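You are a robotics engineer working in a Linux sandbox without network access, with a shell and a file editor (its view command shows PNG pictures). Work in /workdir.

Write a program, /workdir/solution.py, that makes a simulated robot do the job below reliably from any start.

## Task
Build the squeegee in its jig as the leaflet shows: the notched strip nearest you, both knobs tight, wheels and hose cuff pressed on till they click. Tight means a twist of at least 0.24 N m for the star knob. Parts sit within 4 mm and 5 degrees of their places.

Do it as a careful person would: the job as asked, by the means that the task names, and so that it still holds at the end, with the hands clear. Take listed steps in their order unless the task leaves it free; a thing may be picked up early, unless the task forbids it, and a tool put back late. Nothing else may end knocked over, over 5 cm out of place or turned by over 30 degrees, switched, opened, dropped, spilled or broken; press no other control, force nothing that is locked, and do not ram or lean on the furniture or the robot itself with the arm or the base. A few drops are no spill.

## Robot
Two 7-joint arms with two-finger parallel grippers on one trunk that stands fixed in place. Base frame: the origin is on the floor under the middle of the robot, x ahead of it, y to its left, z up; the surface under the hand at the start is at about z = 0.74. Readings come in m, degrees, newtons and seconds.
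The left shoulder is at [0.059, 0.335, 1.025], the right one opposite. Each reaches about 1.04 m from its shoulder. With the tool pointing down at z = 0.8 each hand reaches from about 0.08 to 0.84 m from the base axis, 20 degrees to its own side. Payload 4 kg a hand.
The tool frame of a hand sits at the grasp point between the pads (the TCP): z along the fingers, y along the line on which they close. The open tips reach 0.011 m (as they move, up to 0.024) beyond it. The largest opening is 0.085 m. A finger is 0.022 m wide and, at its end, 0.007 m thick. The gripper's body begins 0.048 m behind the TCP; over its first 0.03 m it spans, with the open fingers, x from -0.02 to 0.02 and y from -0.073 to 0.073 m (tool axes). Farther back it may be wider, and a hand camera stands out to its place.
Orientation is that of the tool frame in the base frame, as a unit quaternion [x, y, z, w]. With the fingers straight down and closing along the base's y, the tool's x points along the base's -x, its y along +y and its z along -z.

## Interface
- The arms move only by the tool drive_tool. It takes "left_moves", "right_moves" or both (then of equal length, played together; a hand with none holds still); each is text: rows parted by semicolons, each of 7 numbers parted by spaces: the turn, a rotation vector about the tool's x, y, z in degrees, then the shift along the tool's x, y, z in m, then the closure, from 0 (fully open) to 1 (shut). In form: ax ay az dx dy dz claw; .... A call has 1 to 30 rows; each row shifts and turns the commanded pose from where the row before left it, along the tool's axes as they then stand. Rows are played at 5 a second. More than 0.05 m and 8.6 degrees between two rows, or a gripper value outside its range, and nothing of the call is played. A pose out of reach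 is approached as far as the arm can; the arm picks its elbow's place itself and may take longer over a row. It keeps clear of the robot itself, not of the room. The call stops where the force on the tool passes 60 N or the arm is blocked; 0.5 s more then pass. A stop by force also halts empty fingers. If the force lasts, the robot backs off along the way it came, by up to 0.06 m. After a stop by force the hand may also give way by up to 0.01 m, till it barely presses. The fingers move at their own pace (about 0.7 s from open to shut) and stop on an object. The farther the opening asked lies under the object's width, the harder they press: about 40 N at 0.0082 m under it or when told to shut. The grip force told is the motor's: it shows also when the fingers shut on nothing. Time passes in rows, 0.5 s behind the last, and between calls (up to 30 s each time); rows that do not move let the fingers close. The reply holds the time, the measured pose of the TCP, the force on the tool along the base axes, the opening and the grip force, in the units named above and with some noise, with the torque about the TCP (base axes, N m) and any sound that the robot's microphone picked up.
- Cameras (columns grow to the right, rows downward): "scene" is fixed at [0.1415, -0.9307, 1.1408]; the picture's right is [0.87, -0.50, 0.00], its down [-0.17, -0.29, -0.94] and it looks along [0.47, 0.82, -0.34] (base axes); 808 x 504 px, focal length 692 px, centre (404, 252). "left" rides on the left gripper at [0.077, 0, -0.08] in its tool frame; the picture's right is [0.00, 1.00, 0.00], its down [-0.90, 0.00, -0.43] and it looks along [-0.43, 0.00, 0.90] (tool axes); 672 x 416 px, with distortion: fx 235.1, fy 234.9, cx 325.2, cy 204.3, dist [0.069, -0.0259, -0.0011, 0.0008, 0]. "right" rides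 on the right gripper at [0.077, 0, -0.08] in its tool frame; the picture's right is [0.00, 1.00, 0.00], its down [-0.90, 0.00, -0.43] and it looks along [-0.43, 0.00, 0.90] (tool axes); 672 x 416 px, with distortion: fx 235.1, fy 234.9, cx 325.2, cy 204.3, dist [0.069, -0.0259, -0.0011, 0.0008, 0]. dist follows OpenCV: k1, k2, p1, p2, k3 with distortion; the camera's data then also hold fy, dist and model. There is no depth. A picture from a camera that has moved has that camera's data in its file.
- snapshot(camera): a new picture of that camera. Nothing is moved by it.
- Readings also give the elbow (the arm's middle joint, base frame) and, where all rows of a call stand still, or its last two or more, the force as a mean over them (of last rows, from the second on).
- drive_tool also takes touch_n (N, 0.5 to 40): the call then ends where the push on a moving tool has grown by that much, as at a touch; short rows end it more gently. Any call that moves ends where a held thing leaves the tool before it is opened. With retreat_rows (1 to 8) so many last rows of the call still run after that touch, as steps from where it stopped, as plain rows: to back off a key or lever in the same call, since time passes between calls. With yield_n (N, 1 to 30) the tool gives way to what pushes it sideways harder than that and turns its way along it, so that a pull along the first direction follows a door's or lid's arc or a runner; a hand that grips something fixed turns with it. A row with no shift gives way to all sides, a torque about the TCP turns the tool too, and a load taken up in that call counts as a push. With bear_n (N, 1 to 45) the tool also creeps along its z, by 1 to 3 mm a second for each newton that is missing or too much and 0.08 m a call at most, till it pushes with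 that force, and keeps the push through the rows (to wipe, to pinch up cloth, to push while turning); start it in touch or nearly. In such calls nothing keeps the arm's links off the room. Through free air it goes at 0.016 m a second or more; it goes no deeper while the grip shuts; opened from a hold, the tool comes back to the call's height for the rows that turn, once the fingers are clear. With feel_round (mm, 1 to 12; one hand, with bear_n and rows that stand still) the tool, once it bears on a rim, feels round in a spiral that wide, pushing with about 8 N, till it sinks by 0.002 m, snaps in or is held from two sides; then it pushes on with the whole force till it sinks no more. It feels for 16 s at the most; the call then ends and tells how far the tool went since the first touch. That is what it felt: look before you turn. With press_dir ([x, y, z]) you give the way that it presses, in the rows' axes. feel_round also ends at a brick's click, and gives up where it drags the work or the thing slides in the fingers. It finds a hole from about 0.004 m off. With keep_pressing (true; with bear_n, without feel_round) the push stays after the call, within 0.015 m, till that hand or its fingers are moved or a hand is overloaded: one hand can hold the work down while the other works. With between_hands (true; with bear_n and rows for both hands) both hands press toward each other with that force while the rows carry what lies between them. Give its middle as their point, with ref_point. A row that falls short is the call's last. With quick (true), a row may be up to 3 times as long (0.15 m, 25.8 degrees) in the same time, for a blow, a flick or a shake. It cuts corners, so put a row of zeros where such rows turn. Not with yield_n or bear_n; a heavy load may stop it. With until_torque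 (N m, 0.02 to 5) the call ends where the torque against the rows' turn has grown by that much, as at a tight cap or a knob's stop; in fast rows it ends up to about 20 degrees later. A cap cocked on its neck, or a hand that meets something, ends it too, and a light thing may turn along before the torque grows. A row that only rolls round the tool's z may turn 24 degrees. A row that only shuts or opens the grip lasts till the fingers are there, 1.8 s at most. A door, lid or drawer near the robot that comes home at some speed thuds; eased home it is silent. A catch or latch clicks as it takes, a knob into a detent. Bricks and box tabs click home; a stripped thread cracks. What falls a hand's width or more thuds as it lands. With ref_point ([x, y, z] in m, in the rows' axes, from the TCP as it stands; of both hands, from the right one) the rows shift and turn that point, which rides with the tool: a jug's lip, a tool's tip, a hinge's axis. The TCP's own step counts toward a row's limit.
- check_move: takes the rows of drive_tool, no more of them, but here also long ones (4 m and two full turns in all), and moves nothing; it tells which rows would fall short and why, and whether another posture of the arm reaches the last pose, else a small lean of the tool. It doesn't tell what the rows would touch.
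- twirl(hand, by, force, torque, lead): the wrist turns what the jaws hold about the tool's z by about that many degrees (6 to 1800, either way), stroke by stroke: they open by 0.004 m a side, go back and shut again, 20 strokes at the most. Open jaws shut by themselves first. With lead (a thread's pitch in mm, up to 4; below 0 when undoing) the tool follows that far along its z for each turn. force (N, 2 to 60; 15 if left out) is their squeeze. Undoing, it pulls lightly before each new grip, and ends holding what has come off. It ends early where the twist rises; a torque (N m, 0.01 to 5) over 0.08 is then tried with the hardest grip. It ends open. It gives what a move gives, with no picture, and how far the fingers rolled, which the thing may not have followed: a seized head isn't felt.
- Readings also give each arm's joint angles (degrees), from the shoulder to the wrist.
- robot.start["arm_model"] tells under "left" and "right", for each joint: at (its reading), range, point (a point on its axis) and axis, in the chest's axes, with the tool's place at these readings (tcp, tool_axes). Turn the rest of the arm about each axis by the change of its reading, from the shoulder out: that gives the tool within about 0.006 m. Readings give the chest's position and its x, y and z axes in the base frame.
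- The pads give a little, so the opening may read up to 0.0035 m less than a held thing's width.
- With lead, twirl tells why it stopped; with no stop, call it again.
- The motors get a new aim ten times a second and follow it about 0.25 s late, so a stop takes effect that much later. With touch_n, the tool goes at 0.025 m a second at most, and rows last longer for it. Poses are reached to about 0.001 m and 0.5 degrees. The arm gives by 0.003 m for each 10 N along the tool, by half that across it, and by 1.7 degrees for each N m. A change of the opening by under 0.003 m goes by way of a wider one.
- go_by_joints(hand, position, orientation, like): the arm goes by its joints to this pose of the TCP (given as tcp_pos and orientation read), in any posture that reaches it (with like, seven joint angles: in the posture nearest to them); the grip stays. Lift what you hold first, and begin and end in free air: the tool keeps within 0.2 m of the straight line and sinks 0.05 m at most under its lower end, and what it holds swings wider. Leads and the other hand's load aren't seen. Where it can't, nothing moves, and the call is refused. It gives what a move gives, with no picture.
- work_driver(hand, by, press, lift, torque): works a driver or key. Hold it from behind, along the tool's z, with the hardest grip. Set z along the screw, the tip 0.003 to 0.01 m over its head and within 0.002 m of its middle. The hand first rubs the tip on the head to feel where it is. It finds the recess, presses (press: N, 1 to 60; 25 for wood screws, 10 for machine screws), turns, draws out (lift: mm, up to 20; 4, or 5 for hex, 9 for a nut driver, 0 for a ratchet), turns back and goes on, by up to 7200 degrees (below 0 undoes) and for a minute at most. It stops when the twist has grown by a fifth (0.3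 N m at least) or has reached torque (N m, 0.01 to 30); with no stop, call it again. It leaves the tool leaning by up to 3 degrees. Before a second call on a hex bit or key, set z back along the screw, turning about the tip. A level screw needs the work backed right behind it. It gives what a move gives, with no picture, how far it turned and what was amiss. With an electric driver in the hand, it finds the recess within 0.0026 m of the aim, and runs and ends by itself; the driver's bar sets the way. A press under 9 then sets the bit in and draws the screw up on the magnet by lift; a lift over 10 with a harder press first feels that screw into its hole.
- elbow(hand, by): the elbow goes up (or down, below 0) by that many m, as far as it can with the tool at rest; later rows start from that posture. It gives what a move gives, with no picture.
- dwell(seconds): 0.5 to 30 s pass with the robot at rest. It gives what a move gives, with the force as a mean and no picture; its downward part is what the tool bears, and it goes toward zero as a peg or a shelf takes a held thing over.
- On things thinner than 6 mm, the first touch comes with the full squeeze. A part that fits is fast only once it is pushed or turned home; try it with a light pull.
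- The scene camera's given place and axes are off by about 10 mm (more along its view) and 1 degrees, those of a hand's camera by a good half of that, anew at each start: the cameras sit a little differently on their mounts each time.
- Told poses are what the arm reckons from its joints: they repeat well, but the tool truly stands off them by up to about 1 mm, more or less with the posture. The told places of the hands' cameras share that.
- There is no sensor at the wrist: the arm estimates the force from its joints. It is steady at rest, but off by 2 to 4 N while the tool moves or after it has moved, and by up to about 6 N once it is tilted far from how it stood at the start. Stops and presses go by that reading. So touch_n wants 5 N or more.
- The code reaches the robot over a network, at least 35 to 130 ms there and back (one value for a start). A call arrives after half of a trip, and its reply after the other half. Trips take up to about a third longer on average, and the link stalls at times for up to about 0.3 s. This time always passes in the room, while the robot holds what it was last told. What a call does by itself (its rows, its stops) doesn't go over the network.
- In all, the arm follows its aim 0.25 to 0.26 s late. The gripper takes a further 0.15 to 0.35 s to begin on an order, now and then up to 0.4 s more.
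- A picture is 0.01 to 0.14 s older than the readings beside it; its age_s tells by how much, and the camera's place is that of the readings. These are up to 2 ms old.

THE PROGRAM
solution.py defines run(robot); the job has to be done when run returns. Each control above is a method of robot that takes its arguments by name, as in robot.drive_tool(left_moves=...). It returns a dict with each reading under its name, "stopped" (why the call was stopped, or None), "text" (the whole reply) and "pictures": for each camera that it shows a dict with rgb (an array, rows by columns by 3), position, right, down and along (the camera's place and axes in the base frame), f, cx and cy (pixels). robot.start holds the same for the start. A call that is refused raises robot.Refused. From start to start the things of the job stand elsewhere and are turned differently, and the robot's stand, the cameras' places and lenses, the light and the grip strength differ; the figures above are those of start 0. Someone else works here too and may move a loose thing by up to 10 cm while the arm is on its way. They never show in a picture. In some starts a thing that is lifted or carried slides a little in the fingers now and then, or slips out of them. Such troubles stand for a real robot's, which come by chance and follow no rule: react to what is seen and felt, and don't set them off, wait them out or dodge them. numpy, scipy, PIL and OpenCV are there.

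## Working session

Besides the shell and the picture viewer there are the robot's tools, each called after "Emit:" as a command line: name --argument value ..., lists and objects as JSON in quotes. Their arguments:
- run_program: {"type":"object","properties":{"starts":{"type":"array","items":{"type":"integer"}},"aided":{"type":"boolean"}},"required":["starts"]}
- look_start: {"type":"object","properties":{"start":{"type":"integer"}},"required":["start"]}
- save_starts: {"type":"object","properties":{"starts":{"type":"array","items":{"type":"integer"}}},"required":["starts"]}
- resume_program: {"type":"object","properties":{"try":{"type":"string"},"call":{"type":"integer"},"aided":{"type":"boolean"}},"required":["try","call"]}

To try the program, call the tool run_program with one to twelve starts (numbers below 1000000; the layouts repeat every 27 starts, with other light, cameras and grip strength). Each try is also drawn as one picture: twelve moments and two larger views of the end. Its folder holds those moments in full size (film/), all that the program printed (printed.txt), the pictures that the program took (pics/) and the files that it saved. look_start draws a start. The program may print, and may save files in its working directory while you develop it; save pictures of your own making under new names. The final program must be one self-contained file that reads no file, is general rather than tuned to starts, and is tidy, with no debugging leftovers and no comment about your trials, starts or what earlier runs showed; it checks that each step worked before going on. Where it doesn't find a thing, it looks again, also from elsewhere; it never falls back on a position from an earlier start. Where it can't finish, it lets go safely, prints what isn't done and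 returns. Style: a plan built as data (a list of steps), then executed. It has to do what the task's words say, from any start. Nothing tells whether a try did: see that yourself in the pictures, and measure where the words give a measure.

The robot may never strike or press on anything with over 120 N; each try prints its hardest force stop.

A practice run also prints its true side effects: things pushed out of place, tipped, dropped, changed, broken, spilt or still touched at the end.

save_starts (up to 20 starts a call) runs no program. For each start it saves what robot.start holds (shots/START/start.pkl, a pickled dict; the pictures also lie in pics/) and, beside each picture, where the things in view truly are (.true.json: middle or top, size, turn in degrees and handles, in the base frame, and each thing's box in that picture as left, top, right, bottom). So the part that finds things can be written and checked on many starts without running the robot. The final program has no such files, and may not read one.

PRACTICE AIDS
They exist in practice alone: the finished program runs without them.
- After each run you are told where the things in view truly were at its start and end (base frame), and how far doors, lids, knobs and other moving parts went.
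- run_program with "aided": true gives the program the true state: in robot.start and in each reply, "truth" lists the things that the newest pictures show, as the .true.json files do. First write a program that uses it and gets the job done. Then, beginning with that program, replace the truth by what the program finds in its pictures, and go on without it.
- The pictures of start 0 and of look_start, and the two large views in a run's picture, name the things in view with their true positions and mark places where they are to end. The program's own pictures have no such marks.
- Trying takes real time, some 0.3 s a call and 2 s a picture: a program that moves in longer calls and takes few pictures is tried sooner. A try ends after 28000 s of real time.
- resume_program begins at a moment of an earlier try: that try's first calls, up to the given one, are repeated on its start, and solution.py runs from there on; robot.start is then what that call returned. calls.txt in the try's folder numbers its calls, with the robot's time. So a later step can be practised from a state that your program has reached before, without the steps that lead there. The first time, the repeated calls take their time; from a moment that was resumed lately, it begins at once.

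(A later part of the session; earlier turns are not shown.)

```bash
cd /workdir && cat dev/fake.py dev/hook.py dev/build.sh dev/lg.sh dev/sub.py dev/layouts.py dev/plan_view.py; cat dev/f1.txt dev/f2.txt
```

```text
# kinematic stand-in for the robot: tests the planning only
import sys,pickle,glob,time,inspect,traceback
exec(''.join(open(f).read() for f in sorted(glob.glob('/workdir/src/*.py'))))
np.set_printoptions(precision=0,suppress=True,linewidth=170); K=np.array([1e3]*3+[1]*3)
L=pickle.load(open('/workdir/dev/layouts.pkl','rb')); LOG=[]; VERB=len(sys.argv)==2
class Robot:
    Refused=type('R',(Exception,),{})
    def __init__(s,k):
        s.start=pickle.load(open(f'/workdir/shots/{k}/start.pkl','rb')); s.r=dict(s.start,stopped=None,text='snap'); s.t=0; s.room=None
    def put(s,h,T):
        a=s.room.arms[h=='right']; r=s.r=dict(s.r); r[h+'_tcp_pos']=T[:3,3]; r[h+'_orientation']=Rotation.from_matrix(T[:3,:3]).as_quat()
        roll,head,_=a.posture(T); r[h+'_joint angles']=PARKED_JOINTS[:6]+[-a.side*roll]
        r[h+'_elbow']=T[:3,3]-HAND*T[:3,2]-.3*np.array([np.cos(np.radians(head)),np.sin(np.radians(head)),0]); return r
    def drive_tool(s,**k):
        h='left' if 'left_moves' in k else 'right'; T=s.room.arms[h=='right'].pose
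        for row in k[h+'_moves'].split(';'):
            n=[float(x) for x in row.split()]; assert norm(n[:3])<8.6 and norm(n[3:6])<.05,n; T=T@shift(*n[3:6])@turn(*n[:3]); s.t+=.2
        s.t+=.7; r=s.put(h,T); w=WIDEST*(1-n[6])
        if n[6]==1: w=next((f.frame.f_locals['grip'].width for f in inspect.stack(0) if f.function=='close_on'),r[h+'_gripper_width'])
        r[h+'_gripper_width']=w; return r
    def go_by_joints(s,hand,position,orientation,like):
        T=shift(*position); T[:3,:3]=Rotation.from_quat(orientation).as_matrix(); LOG.append('JOINTS'); return s.put(hand,T)
    def twirl(s,**k): return dict(s.r,text='rose to the torque asked for')
class V:
    def __init__(s,arm): s.pose=arm.pose@arm.camera.mount; s.error=0
def snapshot(room,arm): return V(arm)
def fit(views,slacks,*a,**k): return {t:1 for t in slacks}
def survey(room):
    E=L[room.k]; SH=dict(THINGS,leaflet=LEAFLET,rack=RACK)
    for n,p in E['poses'].items(): room.things.setdefault(n,Thing(n,SH[n])).pose=p
    room.chart=Chart([]); room.chart.layers[0]={'bare':E['bare']}
    for a in room.arms: park(room,a)
def wrapf(name,note):
    f=globals()[name]
    def g(*a,**k):
        t=time.time(); r=f(*a,**k); x=note(r,*a); LOG.append(x+('(%ds)'%(time.time()-t) if time.time()-t>4 else '')); return r
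    globals()[name]=g
short=lambda n:''.join(w[:2] for w in n.split())
wrapf('choose_grip',lambda r,room,p,*a:'%s:%s%.1f%s%s'%(short(p.name),r[0].name[0].upper(),r[1].cost,'' if r[2]-r[1].width>.011 else '/tight%d'%round((r[2]-r[1].width)*500),[b.name for b in r[3]] or ''))
wrapf('set_down',lambda r,room,arm,*a:'DOWN%s'%(arm.pose[:2,3]*100))
wrapf('hand_over',lambda r,room,g,*a:'HAND%s g%.1f'%(tool_coordinates(r.pose)*K,r.grip.cost))
PLAN[0]=(PLAN[0][0],survey); _R=Room; TRIES=2
for k in [int(x) for x in sys.argv[1:]] or sorted(L):
    rb=Robot(k); LOG.clear(); t=time.time()
    def Room(robot): rb.room=_R(robot); rb.room.k=k; return rb.room
    _print=print; print=lambda *a: LOG.append('!! '+a[0][:90]) if 'built' not in a[0] else 0
    try: run(rb)
    except Exception: LOG.append(traceback.format_exc()[-600:])
    print=_print; print(k,'t=%d cpu=%d'%(rb.t,time.time()-t),' '.join(LOG),flush=True)


# ---- dev hooks
import pickle, time, traceback, functools
np.set_printoptions(precision=2, suppress=True, linewidth=190)
_K = np.array([1e3]*3+[1]*3); _depth=[0]; _spy=[None]; _log=open('log.txt','w')
def _p(*a):
    print('  '*_depth[0], *a, file=_log); _log.flush()
class Spy:
    def __init__(s, robot):
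        s.r = robot; s.start = robot.start; s.n = 0; s.last = robot.start; s.Refused = robot.Refused; s.calls = 0; s.tag = ''; s.now=[]; s.room=None
        pickle.dump(robot.start, open('start.pkl', 'wb'))
    def __getattr__(s, k):
        f = getattr(s.r, k)
        def g(**a):
            r = f(**a); s.calls += 1
            if k == 'snapshot':
                s.n += 1; s.now = r.get('truth') or []; R=s.room
                pickle.dump(dict(r, last={k: v for k, v in s.last.items() if k != 'pictures'}, tag=s.tag, poses={n:t.pose for n,t in R.things.items()},
                    cams={x.name:(x.camera.mount,x.camera.gain) for x in R.arms}), open('snap_%03d.pkl' % s.n, 'wb'))
                _p('snap',s.n,a['camera'],'call',s.calls)
            elif k != 'check_move':
                s.last = r; h='left' if 'left_moves' in a or a.get('hand')=='left' else 'right'
                ex = [l[:110] for l in r['text'].split('\n') if not l.startswith(('left_', 'right_', 'chest', 't:', 'left joints', 'right joints'))]
                if ex or r['stopped'] or s.tag in ('lay','slot','click','screw','lower'): _p('[%d %s %s t=%s]' % (s.calls, k, h, r['t']), np.array(r[h+'_tcp_pos'])*1e3, 'F',r[h+'_contact_force'],'w',r[h+'_gripper_width'], ex)
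            return r
        return g
def _name(x): return x.name if isinstance(x,(Thing,Arm)) else x.part if isinstance(x,Joint) else None
def _trace(name):
    f=globals()[name]
    @functools.wraps(f)
    def g(*a,**k):
        _p(name,*[n for n in map(_name,a) if n],'(t=%s cpu=%d)'%(_spy[0].last['t'],time.process_time())); _depth[0]+=1; old=_spy[0].tag; _spy[0].tag=name
        try:
            r=f(*a,**k)
            if name=='choose_grip': _p('->',r[0].name,tool_coordinates(a[1].pose@r[1].pose)*_K,'cost %.1f'%r[1].cost,r[1].final,'open %.3f'%r[2],[b.name for b in r[3]])
            elif name=='line_up': _p('-> in hand',offset(np.eye(4),a[1].grip.pose@a[1].in_hand)*_K,'move',offset(a[1].pose,r)*_K)
            elif name=='lower': _p('-> left %.1f'%(r*1e3))
            elif isinstance(r,(bool,np.bool_)): _p('->',r)
            return r
        except Trouble as e: _p('TROUBLE',e); raise
        finally: _depth[0]-=1; _spy[0].tag=old
    globals()[name]=g; return f,g
_map=dict(_trace(n) for n in 'survey scan calibrate search locate choose_grip close_on pick_up set_down put_aside hand_over clear_jig lower lay slot click screw line_up check_seated install withdraw'.split() if n in globals())
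PLAN=[(s[0],_map.get(s[1],s[1]),*[j._replace(join=_map.get(j.join,j.join)) for j in s[2:]]) for s in PLAN]
_fit=fit
def fit(views,slacks,*a,**k):
    was={t:t.pose for t in slacks}; r=_fit(views,slacks,*a,**k)
    for t in slacks:
        key=t.name.replace('first ','').replace('second ','').replace(' strip',' rubber'); tt=[y for y in _spy[0].now if key in y['name'] and 'carton' not in y['name']]
        e=min((t.middle-y['centre'] for y in tt),key=norm)*1e3 if tt else ''
        _p('fit',t.name,'%.2f'%r[t],'moved',offset(np.eye(4),inv(was[t])@t.pose)*_K,'at',t.middle*1e3,'err',e)
    return r
_misfit=misfit
def misfit(part,seat):
    r=_misfit(part,seat); _p('misfit %.1f'%(r*1e3),offset(np.eye(4),inv(seat)@part.pose)*_K); return r
_Room=Room
def Room(robot):
    robot.room=_Room(robot); return robot.room
_run=run
def run(robot):
    _spy[0]=Spy(robot)
    try: _run(_spy[0])
    except Exception: traceback.print_exc(file=_log); print(traceback.format_exc())
    R=_spy[0].room
    pickle.dump(dict(poses={n:t.pose for n,t in R.things.items()},bare=R.chart and R.chart.layer(0)['bare']),open('end.pkl','wb'))
    print('calls',_spy[0].calls,'pictures',_spy[0].n,'t',_spy[0].last['t'],'cpu',round(time.process_time()))
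#!/bin/bash
cd /workdir; if [ "$1" = final ]; then cat src/*.py > solution.py; else cat src/*.py dev/hook.py > solution.py; echo "$1" >> solution.py; fi; python3 -m py_compile solution.py; wc -l solution.py
#!/bin/bash
# compact log: lg.sh run [from-pattern] [max lines]
f=$(ls -d /workdir/runs/$1*|head -1)/log.txt
sed -n "/${2:-survey}/,\$p" $f | grep -v -E "^ *(snap|fit jig|pick_up|locate|lower|choose_grip|scan|search)" | sed -E "s/stopped in row ([0-9]+) \((left|right) hand\): the force on the tool changed[^']*/touch row \1/; s/ +/ /g; s/drive_tool //; s/ cpu=[0-9]+//" | cut -c1-150 | head -${3:-80}
def sub(f,a,b,c=1):
    f='/workdir/src/'+f if '/' not in f else f
    s=open(f).read(); assert s.count(a)>=1,(f,a); open(f,'w').write(s.replace(a,b,c))
def between(f,a,z,b):
    f='/workdir/src/'+f if '/' not in f else f
    s=open(f).read(); i=s.index(a); j=s.index(z,i) if z else len(s); open(f,'w').write(s[:i]+b+s[j:])
from show import *
SH=dict(THINGS,leaflet=LEAFLET,rack=RACK); L={}
for fn in sorted(glob.glob('/workdir/runs/016_*/end.pkl')):
    E=pickle.load(open(fn,'rb')); PP=E['poses']; rn=fn[:-8]; L[int(rn.split('start')[1])]=E
    tr=[t for g in glob.glob(rn+'/snap*') for t in pickle.load(open(g,'rb'))['truth']]; out=[]
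    for n in SH:
        if PP.get(n) is None: out.append(n+' MISSING'); continue
        key=n.replace('first ','').replace('second ','').replace(' strip',' rubber').replace('rack','strip rack'); tt=[y for y in tr if key in y['name'] and 'carton' not in y['name']]
        if tt:
            e=min(np.linalg.norm(Thing(n,SH[n],PP[n]).middle-y['centre']) for y in tt)*1e3
            if e>(3.5 if n not in('leaflet','rack') else 40 if n=='leaflet' else 8): out.append('%s %.0f'%(n,e))
    print(rn[-8:],out)
old=pickle.load(open('/workdir/dev/t4.pkl','rb')); import lib
NM={'notched':'notched strip','plain':'plain strip','knob1':'first knob','knob2':'second knob','wheel1':'first wheel','wheel2':'second wheel'}
for rn,(cm,PP) in old.items():
    k=int(rn.split('start')[1])
    if k in L: continue
    st,cams,vs=lib.load('/workdir/'+rn)
    for h,c in cams.items(): c.remount(cm[h][0]); c.gain=cm[h][1]
    ch=Chart([v for v in vs if v.tag=='survey']); PP={NM.get(n,n):p for n,p in PP.items()}
    for name, shape, pattern, within in FURNISHINGS:
        for score,pose in ch.search(pattern,1): PP[name]=pose@within
    if k==26: PP['plain strip']=shift(0.605,0.625,0.74)@turn(z=164)@shift(0,0.005,0)
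    ch.vacate([Thing(n,SH[n],p) for n,p in PP.items() if SH[n] in GRIPS]); L[k]=dict(poses=PP,bare=ch.layer(0)['bare'])
pickle.dump(L,open('/workdir/dev/layouts.pkl','wb')); print(sorted(L))
import json,sys,pickle,cv2,numpy as np
sys.path.insert(0,'dev'); from mont import mont
COL={'frame':(200,200,200),'notched':(0,200,255),'plain':(0,0,255),'cover':(60,60,60),'knob':(0,255,255),'wheel':(255,255,255),'cuff':(255,80,0),'rack':(40,90,140),'leaflet':(255,200,255),'jig':(0,0,0)}
ims=[];labs=[]
for s in range(27):
    T={}
    for ss in (s,s+27):
        for c in ['scene','left','right']:
            try:
                for t in json.load(open(f'shots/{ss}/pics/000_{c}.true.json'))['things']: T[(t['name'],tuple(t['centre']))]=t
            except FileNotFoundError: pass
    im=np.full((220,440,3),(110,150,110),np.uint8); k=300
    px=lambda p:(int(220-p[1]*k),int(220-(p[0]-0.25)*k))
    for x in (0.4,0.6,0.8): cv2.line(im,px((x,-1)),px((x,1)),(100,135,100))
    for y in (-.6,-.4,-.2,0,.2,.4,.6): cv2.line(im,px((0,y)),px((1,y)),(100,135,100))
    for t in T.values():
        col=next((v for kk,v in COL.items() if kk in t['name'].replace('strip rack','rack')),(255,0,255))
        a=np.radians(t['yaw']); R=np.array([[np.cos(a),-np.sin(a)],[np.sin(a),np.cos(a)]]); sx,sy=t['size'][:2]
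        if 'rubber' in t['name'] and t['tilt']>45: sy=0.043
        if t['name'].split()[-1] in('frame','cover','strip') and t['tilt']<45:
            xs=np.linspace(-sx/2,sx/2,15); sg=np.sqrt(.36-xs**2)-.6; w=sy-(-sg.min()); mid=sy/2-w/2
            P=np.r_[np.c_[xs,sg+mid+w/2],np.c_[xs,sg+mid-w/2][::-1]]
        else: P=np.array([[-sx,-sy],[sx,-sy],[sx,sy],[-sx,sy]])/2
        P=P@R.T+t['centre'][:2]
        cv2.polylines(im,[np.array([px(p) for p in P])],True,col,1,cv2.LINE_AA)
    cv2.rectangle(im,(0,0),(439,219),(0,0,0)); ims.append(im); labs.append(s)
mont(ims,4,'dev/m.png',1.0,labs)
1 t=439 cpu=20 JOINTS fr:L0.0 nost:L0.0 plst:L0.0 co:R0.0 fikn:R1.2 DOWN[ 71. -38.] fikn:R0.0 sekn:R0.0 DOWN[ 42. -23.] sekn:L0.0 fiwh:R0.0 sewh:R0.0 DOWN[ 47. -15.] sewh:L0.0 cu:L0.0
2 t=462 cpu=30 nost:L1.0 DOWN[68. 16.] fr:R0.0 nost:L1.0 HAND[589.  59. 962. 165.  45.  -0.] g0.0 plst:L0.0 co:R0.0 fikn:R0.0 sekn:R0.0 fiwh:R1.2 DOWN[ 71. -35.] fiwh:R0.0 sewh:R0.0 cu:L0.0
3 t=401 cpu=36 fr:R0.0 nost:L0.0 plst:R0.0/tight5 co:R0.0 fikn:R0.0 sekn:R0.0 fiwh:R0.0 sewh:R0.0 cu:L0.0
4 t=371 cpu=31 fr:L0.0 nost:L0.0 plst:L0.0 co:R0.0 fikn:R0.0 sekn:R0.0 fiwh:R0.0 sewh:L0.0 cu:L0.0
5 t=404 cpu=19 fr:L0.0/tight3 nost:L0.0 plst:L0.0 co:R0.0 fikn:R0.0 sekn:R0.0 fiwh:R0.0 sewh:R0.0 DOWN[ 47. -18.] sewh:L0.0 cu:L0.0
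6 t=59 cpu=12 fr:L0.0 nost:L0.0 !! Trying to put the notched strip into the near slot: there is no free way for the left hand !! Trying to put the notched strip into the near slot: there is no free way for the left hand !! Trying to take the hands clear: there is no free way for the left hand. !! Trying to take the hands clear: there is no free way for the left hand. !! Not done: put the notched strip into the near slot; put the plain strip into the far slot;
7 t=437 cpu=21 fr:R0.0 JOINTS nost:L0.0 plst:L1.9 co:R0.0 fikn:R0.0 sekn:R0.0 DOWN[ 42. -22.] sekn:L0.0 fiwh:R0.0 sewh:R2.4 DOWN[52. -9.] sewh:L0.0 cu:L0.0
8 t=402 cpu=19 JOINTS JOINTS fr:L0.0/tight5 nost:L0.0 plst:L0.0 co:R0.0 fikn:R0.0/tight5 sekn:L0.0 fiwh:R0.0 sewh:R0.0 DOWN[ 45. -20.] sewh:L0.0 cu:L0.0
9 t=394 cpu=20 JOINTS fr:R0.0 nost:L0.0 plst:L0.0 co:R0.0 fikn:R0.0 sekn:R0.0 fiwh:R0.0 sewh:R0.0 cu:L0.0
10 t=425 cpu=37 nost:L0.0 DOWN[ 45. -23.] fr:R0.0/tight5 nost:R0.0 plst:L0.0 co:R0.0 fikn:R0.0 sekn:R0.0 fiwh:R0.0 sewh:R0.0 cu:R0.0
11 t=252 cpu=16 plst:L0.0 DOWN[48. 33.] fr:L0.0 nost:L0.5/tight5 HAND[450.  58. 962. 180.  45.   0.] g0.0 DOWN[50. 10.] nost:L0.0 plst:L1.9 !! Trying to put the plain strip into the far slot: there is no free way for the left hand. DOWN[50. 35.] plst:L1.9 !! Trying to put the plain strip into the far slot: there is no free way for the left hand. DOWN[50. 35.] !! Not done: put the plain strip into the far slot; lay the cover on; screw the first knob ti
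12 t=443 cpu=20 fr:R0.0/tight3 nost:L1.9 plst:L1.0 HAND[ 611.   59.  962. -165.   45.    0.] g0.0 co:R0.0 fikn:R0.0 sekn:R0.0 fiwh:R0.0 sewh:R1.2 DOWN[ 47. -16.] sewh:L0.0 cu:L0.0 DOWN[45. 20.] cu:R0.0
13 t=372 cpu=26 fr:L0.0 nost:L0.0 plst:L0.0 co:R0.0 fikn:R0.0/tight5 sekn:R0.0 fiwh:R0.0 sewh:R0.0 cu:L0.0 !! Trying to press the hose cuff on: there is no free way for the left hand. cu:L0.0
14 t=464 cpu=31 nost:L1.0 DOWN[41. 43.] fr:R0.0 nost:L1.0 !! Trying to put the notched strip into the near slot: there is no free way for the left hand nost:L1.0 HAND[450.  58. 962. 180.  45.   0.] g0.0 plst:L0.0 co:R0.0 fikn:R0.0 sekn:R0.0 fiwh:R0.0 sewh:R0.0 cu:L0.0
15 t=404 cpu=18 fr:L0.0 nost:L0.0 plst:L0.0 co:R0.0 fikn:R0.0 sekn:R0.0 fiwh:R0.0 sewh:R0.0 DOWN[ 50. -12.] sewh:L0.0 cu:L0.0
16 t=436 cpu=42 nost:L0.0 DOWN[70. 30.] fr:L0.0 nost:L0.0 plst:L0.0 co:R3.7/tight3 DOWN[ 58. -31.] co:R0.0 fikn:R0.0 sekn:R0.0 fiwh:R0.0 sewh:R0.0 cu:L0.0
17 t=422 cpu=19 JOINTS nost:L0.0 DOWN[67. 23.] fr:L0.0 nost:L0.0 plst:L0.0 co:R0.0 fikn:R0.0 sekn:L0.0 fiwh:R0.0 sewh:R0.0 DOWN[ 37. -25.] sewh:L0.0 cu:L0.0
18 t=376 cpu=31 fr:L0.0 nost:L0.0 plst:L0.0 co:R0.0 fikn:R0.0 sekn:R0.0 fiwh:R0.0 sewh:R0.0 cu:L0.0
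19 t=471 cpu=21 plst:L0.0 DOWN[70. 45.] fr:L0.0 nost:L0.0 plst:L0.0 co:R0.0 fikn:R0.0 sekn:R0.0 DOWN[ 42. -22.] sekn:L0.0 fiwh:R0.0 sewh:R0.0 DOWN[ 45. -20.] sewh:L0.0 cu:L0.0
20 t=489 cpu=20 fikn:R0.0/tight5 DOWN[ 67. -13.] fr:L0.0 nost:L2.0 HAND[519.  59. 963. 165.  45.   0.] g0.0 plst:L0.0 co:R0.0 fikn:R0.0 sekn:R0.0 DOWN[ 37. -25.] sekn:L0.0 JOINTS fiwh:R0.0 sewh:R0.0 DOWN[ 45. -20.] sewh:L0.0 cu:L0.0
21 t=371 cpu=33 fr:L0.0 nost:L0.0 plst:L0.0 co:R0.0/tight3 fikn:R0.0 sekn:R0.0 fiwh:R0.0 sewh:R0.0 cu:L0.0
23 t=463 cpu=20 fr:L0.0 nost:L0.5 HAND[ 450.   58.  962. -180.   45.   -0.] g0.0 plst:L0.0 co:R0.0 fikn:R0.0/tight3 sekn:R0.0 DOWN[ 37. -25.] sekn:L0.0 fiwh:R0.0 sewh:R0.0 DOWN[ 42. -22.] sewh:L0.0 cu:L0.0
25 t=206 cpu=5 cu:L1.2 DOWN[74. 18.] nost:L0.0 DOWN[47.  5.] fr:R0.0 nost:R0.0 plst:L0.0 !! Trying to put the plain strip into the far slot: there is no free spot for the plain strip DOWN[65. 43.] plst:L0.0 !! Trying to put the plain strip into the far slot: there is no free spot for the plain strip DOWN[65. 43.] !! Not done: put the plain strip into the far slot; lay the cover on; screw the first knob ti
26 t=492 cpu=22 JOINTS fr:L0.0 nost:L0.0 plst:L0.0 co:R0.0 DOWN[ 50. -15.] co:L0.0 fikn:R3.6 DOWN[ 67. -15.] fikn:R0.0 sekn:R0.0 DOWN[ 47. -17.] sekn:L0.0 fiwh:R0.0 sewh:R2.4 DOWN[52. -3.] sewh:L0.0 cu:L0.0
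```

View /workdir/start0/pics/000_scene.png

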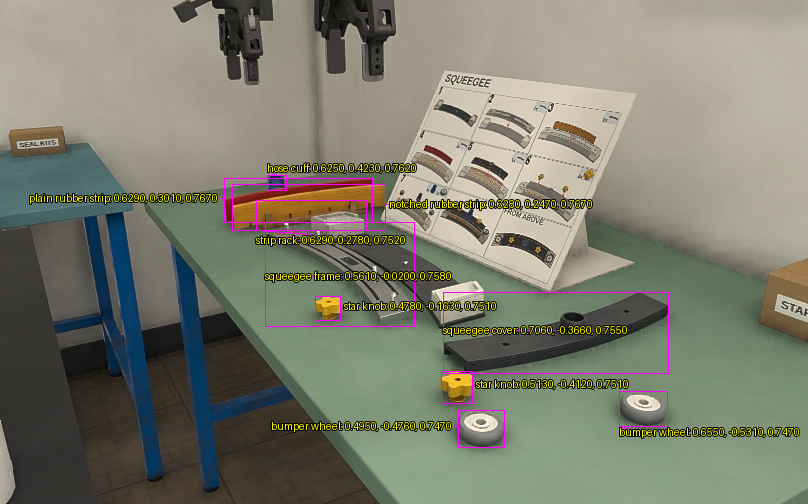

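```bash
cd /workdir && dev/build.sh
```

```text
1526 solution.py
```

Emit:
run_program --starts '[2,3,7,10,12,16,19,20,22,23,24,26]' --aided true

```text
start 2: the program ran to its end; ended at 1156 s after 450 calls; force stops 0; side effects: none; picture: runs/017_start2/film.png
truly, at the start (base frame, m): squeegee frame middle [0.373, -0.084, 0.758], turned 89.0 degrees; notched rubber strip middle [0.649, 0.062, 0.753], turned -110.0 degrees; plain rubber strip middle [0.456, 0.294, 0.767], turned 1.0 degrees; squeegee cover middle [0.547, -0.378, 0.755], turned -167.0 degrees; star knob middle [0.611, -0.192, 0.751], turned 177.0 degrees; star knob middle [0.618, -0.535, 0.751], turned 65.0 degrees; bumper wheel middle [0.808, -0.358, 0.747], turned 42.0 degrees; bumper wheel middle [0.447, -0.507, 0.747], turned -114.0 degrees; hose cuff middle [0.598, 0.377, 0.762], turned -106.0 degrees; strip rack middle [0.456, 0.271, 0.752], turned 1.0 degrees
truly, at the end (base frame, m): squeegee frame middle [0.537, -0.06, 0.79], turned -90.0 degrees; notched rubber strip middle [0.53, -0.061, 0.771], turned -90.0 degrees; squeegee cover middle [0.544, -0.059, 0.799], turned -90.0 degrees; star knob middle [0.546, -0.153, 0.81], turned 132.0 degrees; star knob middle [0.548, 0.035, 0.81], turned 38.0 degrees; bumper wheel middle [0.527, 0.12, 0.792], turned 52.0 degrees; bumper wheel middle [0.527, -0.24, 0.792], turned -70.0 degrees; hose cuff middle [0.554, -0.059, 0.821], turned -84.0 degrees; strip rack middle [0.456, 0.27, 0.752], turned 1.0 degrees
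Trying to press the first wheel on: the first wheel slipped out of the fingers.
Trying to press the second wheel on: the second wheel slipped out of the fingers.
Trying to press the hose cuff on: the cuff slipped out of the fingers.
The squeegee is built.
calls 450 pictures 127 t 1156.1 cpu 72

start 3: the program ran to its end; ended at 902 s after 394 calls; force stops 4, the hardest at 80 N; side effects: sq cover is still touched; sq knob1 is still touched; picture: runs/017_start3/film.png
truly, at the start (base frame, m): squeegee frame middle [0.342, -0.13, 0.758], turned 97.0 degrees; notched rubber strip middle [0.421, 0.192, 0.767], turned -2.0 degrees; plain rubber strip middle [0.426, 0.129, 0.761], turned -177.0 degrees; squeegee cover middle [0.679, -0.506, 0.755], turned 110.0 degrees; star knob middle [0.535, -0.308, 0.751], turned -58.0 degrees; star knob middle [0.453, -0.566, 0.751], turned 80.0 degrees; bumper wheel middle [0.457, -0.368, 0.747], turned -135.0 degrees; bumper wheel middle [0.564, -0.125, 0.747], turned 130.0 degrees; hose cuff middle [0.423, 0.342, 0.762], turned 179.0 degrees; strip rack middle [0.422, 0.223, 0.752], turned -2.0 degrees; leaflet middle [0.767, 0.007, 0.873], turned -78.0 degrees
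truly, at the end (base frame, m): squeegee frame middle [0.421, -0.108, 0.787], turned -112.0 degrees; notched rubber strip middle [0.413, -0.105, 0.769], turned -112.0 degrees; plain rubber strip middle [0.439, -0.115, 0.766], turned -112.0 degrees; squeegee cover middle [0.429, -0.112, 0.795], turned -112.0 degrees; star knob middle [0.397, -0.202, 0.802], turned -93.0 degrees; star knob middle [0.453, -0.566, 0.751], turned 80.0 degrees; bumper wheel middle [0.457, -0.368, 0.747], turned -135.0 degrees; bumper wheel middle [0.607, -0.162, 0.747], turned 132.0 degrees; hose cuff middle [0.423, 0.342, 0.762], turned 179.0 degrees; strip rack middle [0.422, 0.223, 0.752], turned -2.0 degrees; leaflet middle [0.767, 0.007, 0.873], turned -78.0 degrees
Trying to put the plain strip into the far slot: the plain strip has shifted in the fingers.
Trying to screw the first knob tight: the first knob does not sit in its place.
Trying to screw the first knob tight: the first knob does not sit in its place.
Trying to screw the first knob tight: the first knob does not sit in its place.
Trying to screw the first knob tight: the first knob has tilted in the fingers.
Trying to screw the first knob tight: the right hand did not arrive: stopped in row 6 (right hand): the force on the tool changed by as much as was asked; the commanded pose now lies on the row's line, as far along as the tool got.
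Trying to screw the first knob tight: the right hand did not arrive: out of reach.
Trying to take the hands clear: the right hand did not arrive: stopped in row 1 (right hand): the force on the tool passed its limit at 80 N (the readings are from after the stop); the commanded pose is now the measured one.
Trying to take the hands clear: the right hand did not arrive: out of reach.
Trying to take the hands clear: the right hand did not arrive: stopped in row 2 (right hand): the force on the tool passed its limit at 73 N (the readings are from after the stop); the commanded pose is now the measured one.
Trying to take the hands clear: the right hand did not arrive: stopped in row 3 (right hand): the force on the tool passed its limit at 78 N (the readings are from after the stop); the commanded pose is now the measured one.
Trying to take the hands clear: the right hand did not arrive: out of reach.
Trying to take the hands clear: the right hand did not arrive: stopped in row 1 (right hand): the force on the tool passed its limit at 66 N (the readings are from after the stop); the commanded pose is now the measured one.
Not done: screw the first knob tight; screw the second knob tight; press the first wheel on; press the second wheel on; press the hose cuff on.
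calls 394 pictures 108 t 902.3 cpu 77

start 7: the program ran to its end; ended at 1044 s after 381 calls; force stops 0; side effects: none; picture: runs/017_start7/film.png
truly, at the start (base frame, m): squeegee frame middle [0.511, 0.02, 0.758], turned 101.0 degrees; notched rubber strip middle [0.651, 0.296, 0.767], turned -6.0 degrees; plain rubber strip middle [0.656, 0.349, 0.767], turned -6.0 degrees; squeegee cover middle [0.558, -0.28, 0.755], turned 177.0 degrees; star knob middle [0.503, -0.469, 0.751], turned -20.0 degrees; star knob middle [0.75, -0.274, 0.751], turned 168.0 degrees; bumper wheel middle [0.64, -0.385, 0.747], turned 69.0 degrees; bumper wheel middle [0.865, -0.354, 0.747], turned 82.0 degrees; hose cuff middle [0.626, 0.484, 0.762], turned 106.0 degrees; strip rack middle [0.654, 0.326, 0.752], turned -6.0 degrees
truly, at the end (base frame, m): squeegee frame middle [0.638, -0.01, 0.79], turned -90.0 degrees; notched rubber strip middle [0.631, -0.011, 0.771], turned -90.0 degrees; plain rubber strip middle [0.66, -0.011, 0.771], turned -90.0 degrees; squeegee cover middle [0.645, -0.009, 0.799], turned -90.0 degrees; star knob middle [0.649, 0.083, 0.81], turned -58.0 degrees; star knob middle [0.646, -0.103, 0.81], turned 143.0 degrees; bumper wheel middle [0.553, -0.279, 0.747], turned 79.0 degrees; bumper wheel middle [0.627, -0.19, 0.792], turned 83.0 degrees; hose cuff middle [0.626, 0.484, 0.762], turned 106.0 degrees; strip rack middle [0.654, 0.326, 0.752], turned -6.0 degrees
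Trying to press the second wheel on: the second wheel slipped out of the fingers.
Trying to press the second wheel on: the second wheel slipped out of the fingers.
Trying to press the second wheel on: the right camera finds no place to look from.
Trying to press the second wheel on: the right camera finds no place to look from.
Trying to press the second wheel on: the right camera finds no place to look from.
Trying to press the second wheel on: the right camera finds no place to look from.
Not done: press the second wheel on; press the hose cuff on.
calls 381 pictures 118 t 1043.6 cpu 78

start 10: the program ran to its end; ended at 1112 s after 451 calls; force stops 0; side effects: none; picture: runs/017_start10/film.png
truly, at the start (base frame, m): squeegee frame middle [0.375, -0.133, 0.758], turned -91.0 degrees; notched rubber strip middle [0.564, -0.037, 0.767], turned -101.0 degrees; plain rubber strip middle [0.561, 0.389, 0.761], turned 159.0 degrees; squeegee cover middle [0.474, -0.44, 0.755], turned -180.0 degrees; star knob middle [0.469, -0.558, 0.751], turned 16.0 degrees; star knob middle [0.72, -0.371, 0.751], turned 45.0 degrees; bumper wheel middle [0.571, -0.56, 0.747], turned 142.0 degrees; bumper wheel middle [0.401, -0.556, 0.747], turned 57.0 degrees; hose cuff middle [0.476, 0.003, 0.762], turned -160.0 degrees; leaflet middle [0.806, 0.008, 0.873], turned -75.0 degrees; strip rack middle [0.495, 0.199, 0.752], turned 0.0 degrees
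truly, at the end (base frame, m): squeegee frame middle [0.539, -0.11, 0.79], turned -90.0 degrees; notched rubber strip middle [0.531, -0.112, 0.771], turned -90.0 degrees; squeegee cover middle [0.545, -0.11, 0.799], turned -90.0 degrees; star knob middle [0.55, -0.017, 0.81], turned -24.0 degrees; star knob middle [0.55, -0.204, 0.81], turned 14.0 degrees; bumper wheel middle [0.528, -0.29, 0.792], turned -161.0 degrees; bumper wheel middle [0.529, 0.07, 0.792], turned 133.0 degrees; hose cuff middle [0.556, -0.11, 0.821], turned -163.0 degrees; strip rack middle [0.495, 0.199, 0.752], turned 0.0 degrees
Trying to put the notched strip into the near slot: the notched strip does not go in.
The squeegee is built.
calls 451 pictures 123 t 1112.3 cpu 65

start 12: the program ran to its end; ended at 415 s after 235 calls; force stops 0; side effects: none; picture: runs/017_start12/film.png
truly, at the start (base frame, m): squeegee frame middle [0.563, -0.04, 0.758], turned -91.0 degrees; notched rubber strip middle [0.712, 0.212, 0.767], turned 2.0 degrees; plain rubber strip middle [0.707, 0.399, 0.753], turned -107.0 degrees; squeegee cover middle [0.587, -0.363, 0.755], turned 173.0 degrees; star knob middle [0.478, -0.525, 0.751], turned -12.0 degrees; star knob middle [0.488, -0.45, 0.751], turned -92.0 degrees; bumper wheel middle [0.587, -0.486, 0.747], turned 72.0 degrees; bumper wheel middle [0.731, -0.527, 0.747], turned 137.0 degrees; hose cuff middle [0.477, 0.438, 0.762], turned 20.0 degrees; strip rack middle [0.711, 0.243, 0.752], turned 2.0 degrees; leaflet middle [0.801, -0.057, 0.873], turned -94.0 degrees
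truly, at the end (base frame, m): squeegee frame middle [0.637, -0.06, 0.79], turned -90.0 degrees; notched rubber strip middle [0.629, -0.06, 0.771], turned -90.0 degrees; plain rubber strip middle [0.659, -0.06, 0.771], turned -90.0 degrees; squeegee cover middle [0.643, -0.06, 0.799], turned -90.0 degrees; star knob middle [0.478, -0.525, 0.751], turned -12.0 degrees; star knob middle [0.53, -0.536, 0.751], turned -94.0 degrees; bumper wheel middle [0.587, -0.486, 0.747], turned 72.0 degrees; bumper wheel middle [0.731, -0.527, 0.747], turned 137.0 degrees; hose cuff middle [0.477, 0.438, 0.762], turned 20.0 degrees; strip rack middle [0.709, 0.322, 0.752], turned 23.0 degrees
Trying to screw the first knob tight: the fingers did not get round the first knob.
Trying to screw the first knob tight: the right camera finds no place to look from.
Trying to screw the first knob tight: the right camera finds no place to look from.
Trying to screw the first knob tight: the right camera finds no place to look from.
Trying to screw the first knob tight: the right camera finds no place to look from.
Trying to screw the first knob tight: the right camera finds no place to look from.
Not done: screw the first knob tight; screw the second knob tight; press the first wheel on; press the second wheel on; press the hose cuff on.
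calls 235 pictures 73 t 415.0 cpu 60

start 16: the program ran to its end; ended at 986 s after 350 calls; force stops 0; side effects: none; picture: runs/017_start16/film.png
truly, at the start (base frame, m): squeegee frame middle [0.404, 0.008, 0.758], turned -81.0 degrees; notched rubber strip middle [0.575, 0.144, 0.767], turned -101.0 degrees; plain rubber strip middle [0.495, 0.323, 0.767], turned 0.0 degrees; squeegee cover middle [0.588, -0.214, 0.755], turned -112.0 degrees; star knob middle [0.584, -0.443, 0.751], turned -142.0 degrees; star knob middle [0.4, -0.492, 0.751], turned -148.0 degrees; bumper wheel middle [0.361, -0.244, 0.747], turned 90.0 degrees; bumper wheel middle [0.391, -0.331, 0.747], turned -17.0 degrees; hose cuff middle [0.35, 0.482, 0.762], turned 39.0 degrees; strip rack middle [0.495, 0.299, 0.752], turned 0.0 degrees
truly, at the end (base frame, m): squeegee frame middle [0.538, -0.011, 0.79], turned -90.0 degrees; notched rubber strip middle [0.53, -0.011, 0.771], turned -90.0 degrees; squeegee cover middle [0.544, -0.011, 0.799], turned -90.0 degrees; star knob middle [0.546, -0.105, 0.81], turned -168.0 degrees; star knob middle [0.546, 0.084, 0.81], turned 171.0 degrees; bumper wheel middle [0.528, -0.191, 0.792], turned 146.0 degrees; bumper wheel middle [0.527, 0.169, 0.792], turned 56.0 degrees; hose cuff middle [0.554, -0.01, 0.821], turned 30.0 degrees; strip rack middle [0.495, 0.3, 0.752], turned 0.0 degrees
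The squeegee is built.
calls 350 pictures 100 t 985.6 cpu 70

start 19: the program ran to its end; ended at 1195 s after 442 calls; force stops 0; side effects: none; picture: runs/017_start19/film.png
truly, at the start (base frame, m): squeegee frame middle [0.412, 0.031, 0.758], turned -94.0 degrees; notched rubber strip middle [0.686, 0.188, 0.761], turned -89.0 degrees; plain rubber strip middle [0.615, 0.095, 0.767], turned 89.0 degrees; squeegee cover middle [0.543, -0.227, 0.755], turned 180.0 degrees; star knob middle [0.551, -0.343, 0.751], turned -66.0 degrees; star knob middle [0.422, -0.363, 0.751], turned 65.0 degrees; bumper wheel middle [0.726, -0.33, 0.747], turned -78.0 degrees; bumper wheel middle [0.647, -0.408, 0.747], turned 18.0 degrees; hose cuff middle [0.394, 0.385, 0.762], turned -22.0 degrees; strip rack middle [0.545, 0.349, 0.752], turned 0.0 degrees; leaflet middle [0.836, 0.029, 0.873], turned -87.0 degrees
truly, at the end (base frame, m): squeegee frame middle [0.589, 0.04, 0.79], turned -90.0 degrees; notched rubber strip middle [0.582, 0.039, 0.771], turned -90.0 degrees; squeegee cover middle [0.595, 0.041, 0.799], turned -90.0 degrees; star knob middle [0.598, -0.055, 0.81], turned -93.0 degrees; star knob middle [0.6, 0.135, 0.81], turned 24.0 degrees; bumper wheel middle [0.578, 0.22, 0.792], turned -17.0 degrees; bumper wheel middle [0.579, -0.14, 0.792], turned 60.0 degrees; hose cuff middle [0.606, 0.041, 0.821], turned -30.0 degrees; strip rack middle [0.545, 0.349, 0.752], turned 0.0 degrees
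Trying to screw the second knob tight: the second knob does not sit in its place.
Trying to press the second wheel on: the second wheel slipped out of the fingers.
Trying to press the second wheel on: the right camera finds no place to look from.
Trying to press the second wheel on: the right camera finds no place to look from.
Trying to press the second wheel on: the right camera finds no place to look from.
The squeegee is built.
calls 442 pictures 127 t 1195.3 cpu 86

start 20: the program ran to its end; ended at 1026 s after 392 calls; force stops 0; side effects: none; picture: runs/017_start20/film.png
truly, at the start (base frame, m): squeegee frame middle [0.467, 0.024, 0.758], turned -98.0 degrees; notched rubber strip middle [0.669, 0.184, 0.753], turned -63.0 degrees; plain rubber strip middle [0.538, 0.387, 0.767], turned 6.0 degrees; squeegee cover middle [0.529, -0.244, 0.755], turned 177.0 degrees; star knob middle [0.38, -0.372, 0.751], turned 53.0 degrees; star knob middle [0.644, -0.041, 0.751], turned -112.0 degrees; bumper wheel middle [0.626, -0.355, 0.747], turned 171.0 degrees; bumper wheel middle [0.76, -0.365, 0.747], turned -36.0 degrees; hose cuff middle [0.411, 0.494, 0.762], turned 28.0 degrees; strip rack middle [0.541, 0.364, 0.752], turned 6.0 degrees
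truly, at the end (base frame, m): squeegee frame middle [0.588, 0.04, 0.79], turned -90.0 degrees; notched rubber strip middle [0.58, 0.04, 0.771], turned -91.0 degrees; squeegee cover middle [0.594, 0.041, 0.799], turned -90.0 degrees; star knob middle [0.599, 0.135, 0.81], turned 31.0 degrees; star knob middle [0.596, -0.055, 0.81], turned -129.0 degrees; bumper wheel middle [0.578, 0.22, 0.792], turned -114.0 degrees; bumper wheel middle [0.577, -0.14, 0.792], turned -36.0 degrees; hose cuff middle [0.604, 0.041, 0.821], turned 36.0 degrees; strip rack middle [0.541, 0.364, 0.752], turned 6.0 degrees
The squeegee is built.
calls 392 pictures 108 t 1026.1 cpu 54

start 22: the program ran to its end; ended at 815 s after 340 calls; force stops 3, the hardest at 78 N; side effects: sq cover is still touched; sq knob1 is still touched; picture: runs/017_start22/film.png
truly, at the start (base frame, m): squeegee frame middle [0.438, -0.06, 0.758], turned -90.0 degrees; notched rubber strip middle [0.361, 0.006, 0.761], turned 89.0 degrees; plain rubber strip middle [0.582, 0.258, 0.767], turned -12.0 degrees; squeegee cover middle [0.603, -0.367, 0.755], turned -176.0 degrees; star knob middle [0.377, -0.52, 0.751], turned 119.0 degrees; star knob middle [0.502, -0.564, 0.751], turned -95.0 degrees; bumper wheel middle [0.531, -0.147, 0.747], turned -159.0 degrees; bumper wheel middle [0.615, -0.567, 0.747], turned 50.0 degrees; hose cuff middle [0.637, 0.466, 0.762], turned 15.0 degrees; strip rack middle [0.577, 0.235, 0.752], turned -12.0 degrees
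truly, at the end (base frame, m): squeegee frame middle [0.56, 0.019, 0.785], turned -147.0 degrees; plain rubber strip middle [0.572, 0.001, 0.768], turned -147.0 degrees; squeegee cover middle [0.563, 0.014, 0.795], turned -147.0 degrees; star knob middle [0.487, -0.041, 0.803], turned 8.0 degrees; star knob middle [0.502, -0.564, 0.751], turned -95.0 degrees; bumper wheel middle [0.532, -0.141, 0.747], turned -160.0 degrees; bumper wheel middle [0.615, -0.567, 0.747], turned 50.0 degrees; hose cuff middle [0.637, 0.466, 0.762], turned 15.0 degrees; strip rack middle [0.577, 0.235, 0.752], turned -12.0 degrees
Trying to screw the first knob tight: the first knob does not sit in its place.
Trying to screw the first knob tight: the first knob does not sit in its place.
Trying to screw the first knob tight: the first knob does not sit in its place.
Trying to screw the first knob tight: the first knob does not sit in its place.
Trying to screw the first knob tight: the first knob has tilted in the fingers.
Trying to screw the first knob tight: the right hand did not arrive: stopped in row 8 (right hand): the force on the tool changed by as much as was asked; the commanded pose now lies on the row's line, as far along as the tool got.
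Trying to take the hands clear: the right hand did not arrive: out of reach.
Trying to take the hands clear: the right hand did not arrive: stopped in row 1 (right hand): the force on the tool passed its limit at 68 N (the readings are from after the stop); the commanded pose is now the measured one.
Trying to take the hands clear: the right hand did not arrive: out of reach.
Trying to take the hands clear: the right hand did not arrive: stopped in row 3 (right hand): the force on the tool passed its limit at 78 N (the readings are from after the stop); the commanded pose is now the measured one.
Trying to take the hands clear: the right hand did not arrive: out of reach.
Trying to take the hands clear: the right hand did not arrive: stopped in row 3 (right hand): the force on the tool passed its limit at 62 N (the readings are from after the stop); the commanded pose is now the measured one.
Not done: screw the first knob tight; screw the second knob tight; press the first wheel on; press the second wheel on; press the hose cuff on.
calls 340 pictures 96 t 815.1 cpu 52

start 23: the program ran to its end; ended at 258 s after 138 calls; force stops 0; side effects: sq front is still touched; picture: runs/017_start23/film.png
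truly, at the start (base frame, m): squeegee frame middle [0.467, 0.084, 0.758], turned -104.0 degrees; notched rubber strip middle [0.627, 0.343, 0.753], turned -8.0 degrees; plain rubber strip middle [0.644, 0.472, 0.767], turned -11.0 degrees; squeegee cover middle [0.659, -0.227, 0.755], turned 172.0 degrees; star knob middle [0.634, -0.064, 0.751], turned 104.0 degrees; star knob middle [0.374, -0.336, 0.751], turned 96.0 degrees; bumper wheel middle [0.714, -0.362, 0.747], turned 33.0 degrees; bumper wheel middle [0.537, -0.362, 0.747], turned 24.0 degrees; hose cuff middle [0.426, 0.433, 0.762], turned 49.0 degrees
truly, at the end (base frame, m): squeegee frame middle [0.588, 0.09, 0.79], turned -90.0 degrees; notched rubber strip middle [0.41, 0.52, 0.808], turned -119.0 degrees; squeegee cover middle [0.659, -0.227, 0.755], turned 172.0 degrees; star knob middle [0.374, -0.336, 0.751], turned 96.0 degrees; bumper wheel middle [0.714, -0.362, 0.747], turned 33.0 degrees; bumper wheel middle [0.537, -0.362, 0.747], turned 24.0 degrees
left hand): the force on the tool changed by as much as was asked; the commanded pose now lies on the row's line, as far along as the tool got.
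Trying to put the notched strip into the near slot: the left hand did not arrive: stopped in row 8 (left hand): the force on the tool changed by as much as was asked; the commanded pose now lies on the row's line, as far along as the tool got.
Trying to put the notched strip into the near slot: the left hand did not arrive: stopped in row 8 (left hand): the force on the tool changed by as much as was asked; the commanded pose now lies on the row's line, as far along as the tool got.
Trying to put the notched strip into the near slot: the left hand did not arrive: stopped in row 8 (left hand): the force on the tool changed by as much as was asked; the commanded pose now lies on the row's line, as far along as the tool got.
Trying to take the hands clear: the left hand did not arrive: stopped in row 9 (left hand): the force on the tool changed by as much as was asked; the commanded pose now lies on the row's line, as far along as the tool got.
Trying to take the hands clear: the left hand did not arrive: stopped in row 9 (left hand): the force on the tool changed by as much as was asked; the commanded pose now lies on the row's line, as far along as the tool got.
Trying to take the hands clear: the left hand did not arrive: stopped in row 9 (left hand): the force on the tool changed by as much as was asked; the commanded pose now lies on the row's line, as far along as the tool got.
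Trying to take the hands clear: the left hand did not arrive: stopped in row 8 (left hand): the force on the tool changed by as much as was asked; the commanded pose now lies on the row's line, as far along as the tool got.
Trying to take the hands clear: the left hand did not arrive: stopped in row 8 (left hand): the force on the tool changed by as much as was asked; the commanded pose now lies on the row's line, as far along as the tool got.
Trying to take the hands clear: the left hand did not arrive: stopped in row 8 (left hand): the force on the tool changed by as much as was asked; the commanded pose now lies on the row's line, as far along as the tool got.
Not done: put the notched strip into the near slot; put the plain strip into the far slot; lay the cover on; screw the first knob tight; screw the second knob tight; press the first wheel on; press the second wheel on; press the hose cuff on.
calls 138 pictures 36 t 258.2 cpu 32

start 24: the program ran to its end; ended at 1006 s after 453 calls; force stops 0; side effects: none; picture: runs/017_start24/film.png
truly, at the start (base frame, m): squeegee frame middle [0.472, -0.136, 0.758], turned 97.0 degrees; notched rubber strip middle [0.716, 0.185, 0.767], turned 7.0 degrees; plain rubber strip middle [0.709, 0.239, 0.767], turned 7.0 degrees; squeegee cover middle [0.576, -0.398, 0.755], turned 179.0 degrees; star knob middle [0.463, -0.568, 0.751], turned 177.0 degrees; star knob middle [0.566, -0.551, 0.751], turned 135.0 degrees; bumper wheel middle [0.442, -0.481, 0.747], turned -160.0 degrees; bumper wheel middle [0.713, -0.555, 0.747], turned -153.0 degrees; hose cuff middle [0.599, 0.439, 0.762], turned -79.0 degrees; strip rack middle [0.712, 0.215, 0.752], turned 7.0 degrees
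truly, at the end (base frame, m): squeegee frame middle [0.638, -0.111, 0.79], turned -90.0 degrees; notched rubber strip middle [0.631, -0.111, 0.771], turned -90.0 degrees; squeegee cover middle [0.645, -0.111, 0.799], turned -90.0 degrees; star knob middle [0.463, -0.568, 0.751], turned 177.0 degrees; star knob middle [0.648, -0.203, 0.81], turned 101.0 degrees; bumper wheel middle [0.442, -0.481, 0.747], turned -160.0 degrees; bumper wheel middle [0.713, -0.555, 0.747], turned -153.0 degrees; hose cuff middle [0.599, 0.439, 0.762], turned -79.0 degrees
Trying to lay the frame into the jig: the frame slipped out of the fingers.
Trying to screw the first knob tight: the first knob does not sit in its place.
Trying to screw the first knob tight: the first knob does not get tight.
Trying to screw the first knob tight: the first knob does not get tight.
Trying to screw the first knob tight: the first knob was not found.
Trying to screw the first knob tight: the first knob was not found.
Trying to screw the first knob tight: the first knob was not found.
Not done: screw the first knob tight; screw the second knob tight; press the first wheel on; press the second wheel on; press the hose cuff on.
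calls 453 pictures 144 t 1006.0 cpu 67

start 26: the program ran to its end; ended at 1383 s after 570 calls; force stops 0; side effects: none; picture: runs/017_start26/film.png
truly, at the start (base frame, m): squeegee frame middle [0.52, 0.093, 0.758], turned -98.0 degrees; notched rubber strip middle [0.553, 0.47, 0.761], turned 12.0 degrees; plain rubber strip middle [0.62, 0.616, 0.761], turned 165.0 degrees; squeegee cover middle [0.585, -0.198, 0.755], turned -179.0 degrees; star knob middle [0.724, -0.41, 0.751], turned -116.0 degrees; star knob middle [0.895, -0.152, 0.751], turned 158.0 degrees; bumper wheel middle [0.476, -0.313, 0.747], turned 97.0 degrees; bumper wheel middle [0.844, -0.269, 0.747], turned 3.0 degrees; hose cuff middle [0.715, 0.272, 0.762], turned -120.0 degrees; strip rack middle [0.595, 0.399, 0.752], turned 0.0 degrees
truly, at the end (base frame, m): squeegee frame middle [0.637, 0.091, 0.79], turned -90.0 degrees; notched rubber strip middle [0.63, 0.09, 0.771], turned -90.0 degrees; plain rubber strip middle [0.66, 0.09, 0.771], turned -90.0 degrees; squeegee cover middle [0.644, 0.091, 0.799], turned -90.0 degrees; star knob middle [0.646, -0.003, 0.81], turned -157.0 degrees; star knob middle [0.646, 0.186, 0.81], turned 138.0 degrees; bumper wheel middle [0.476, -0.313, 0.747], turned 97.0 degrees; bumper wheel middle [0.844, -0.269, 0.747], turned 3.0 degrees; hose cuff middle [0.715, 0.272, 0.762], turned -120.0 degrees; strip rack middle [0.595, 0.399, 0.752], turned 0.0 degrees
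Trying to put the plain strip into the far slot: the fingers did not get round the plain strip.
Trying to screw the first knob tight: the first knob does not sit in its place.
Trying to screw the first knob tight: the first knob does not sit in its place.
Trying to screw the second knob tight: the second knob does not sit in its place.
Trying to screw the second knob tight: the second knob was not found.
Trying to screw the second knob tight: the second knob was not found.
Trying to screw the second knob tight: the second knob was not found.
Trying to screw the second knob tight: the second knob was not found.
Trying to screw the second knob tight: the second knob was not found.
Not done: screw the second knob tight; press the first wheel on; press the second wheel on; press the hose cuff on.
calls 570 pictures 193 t 1383.0 cpu 84
```

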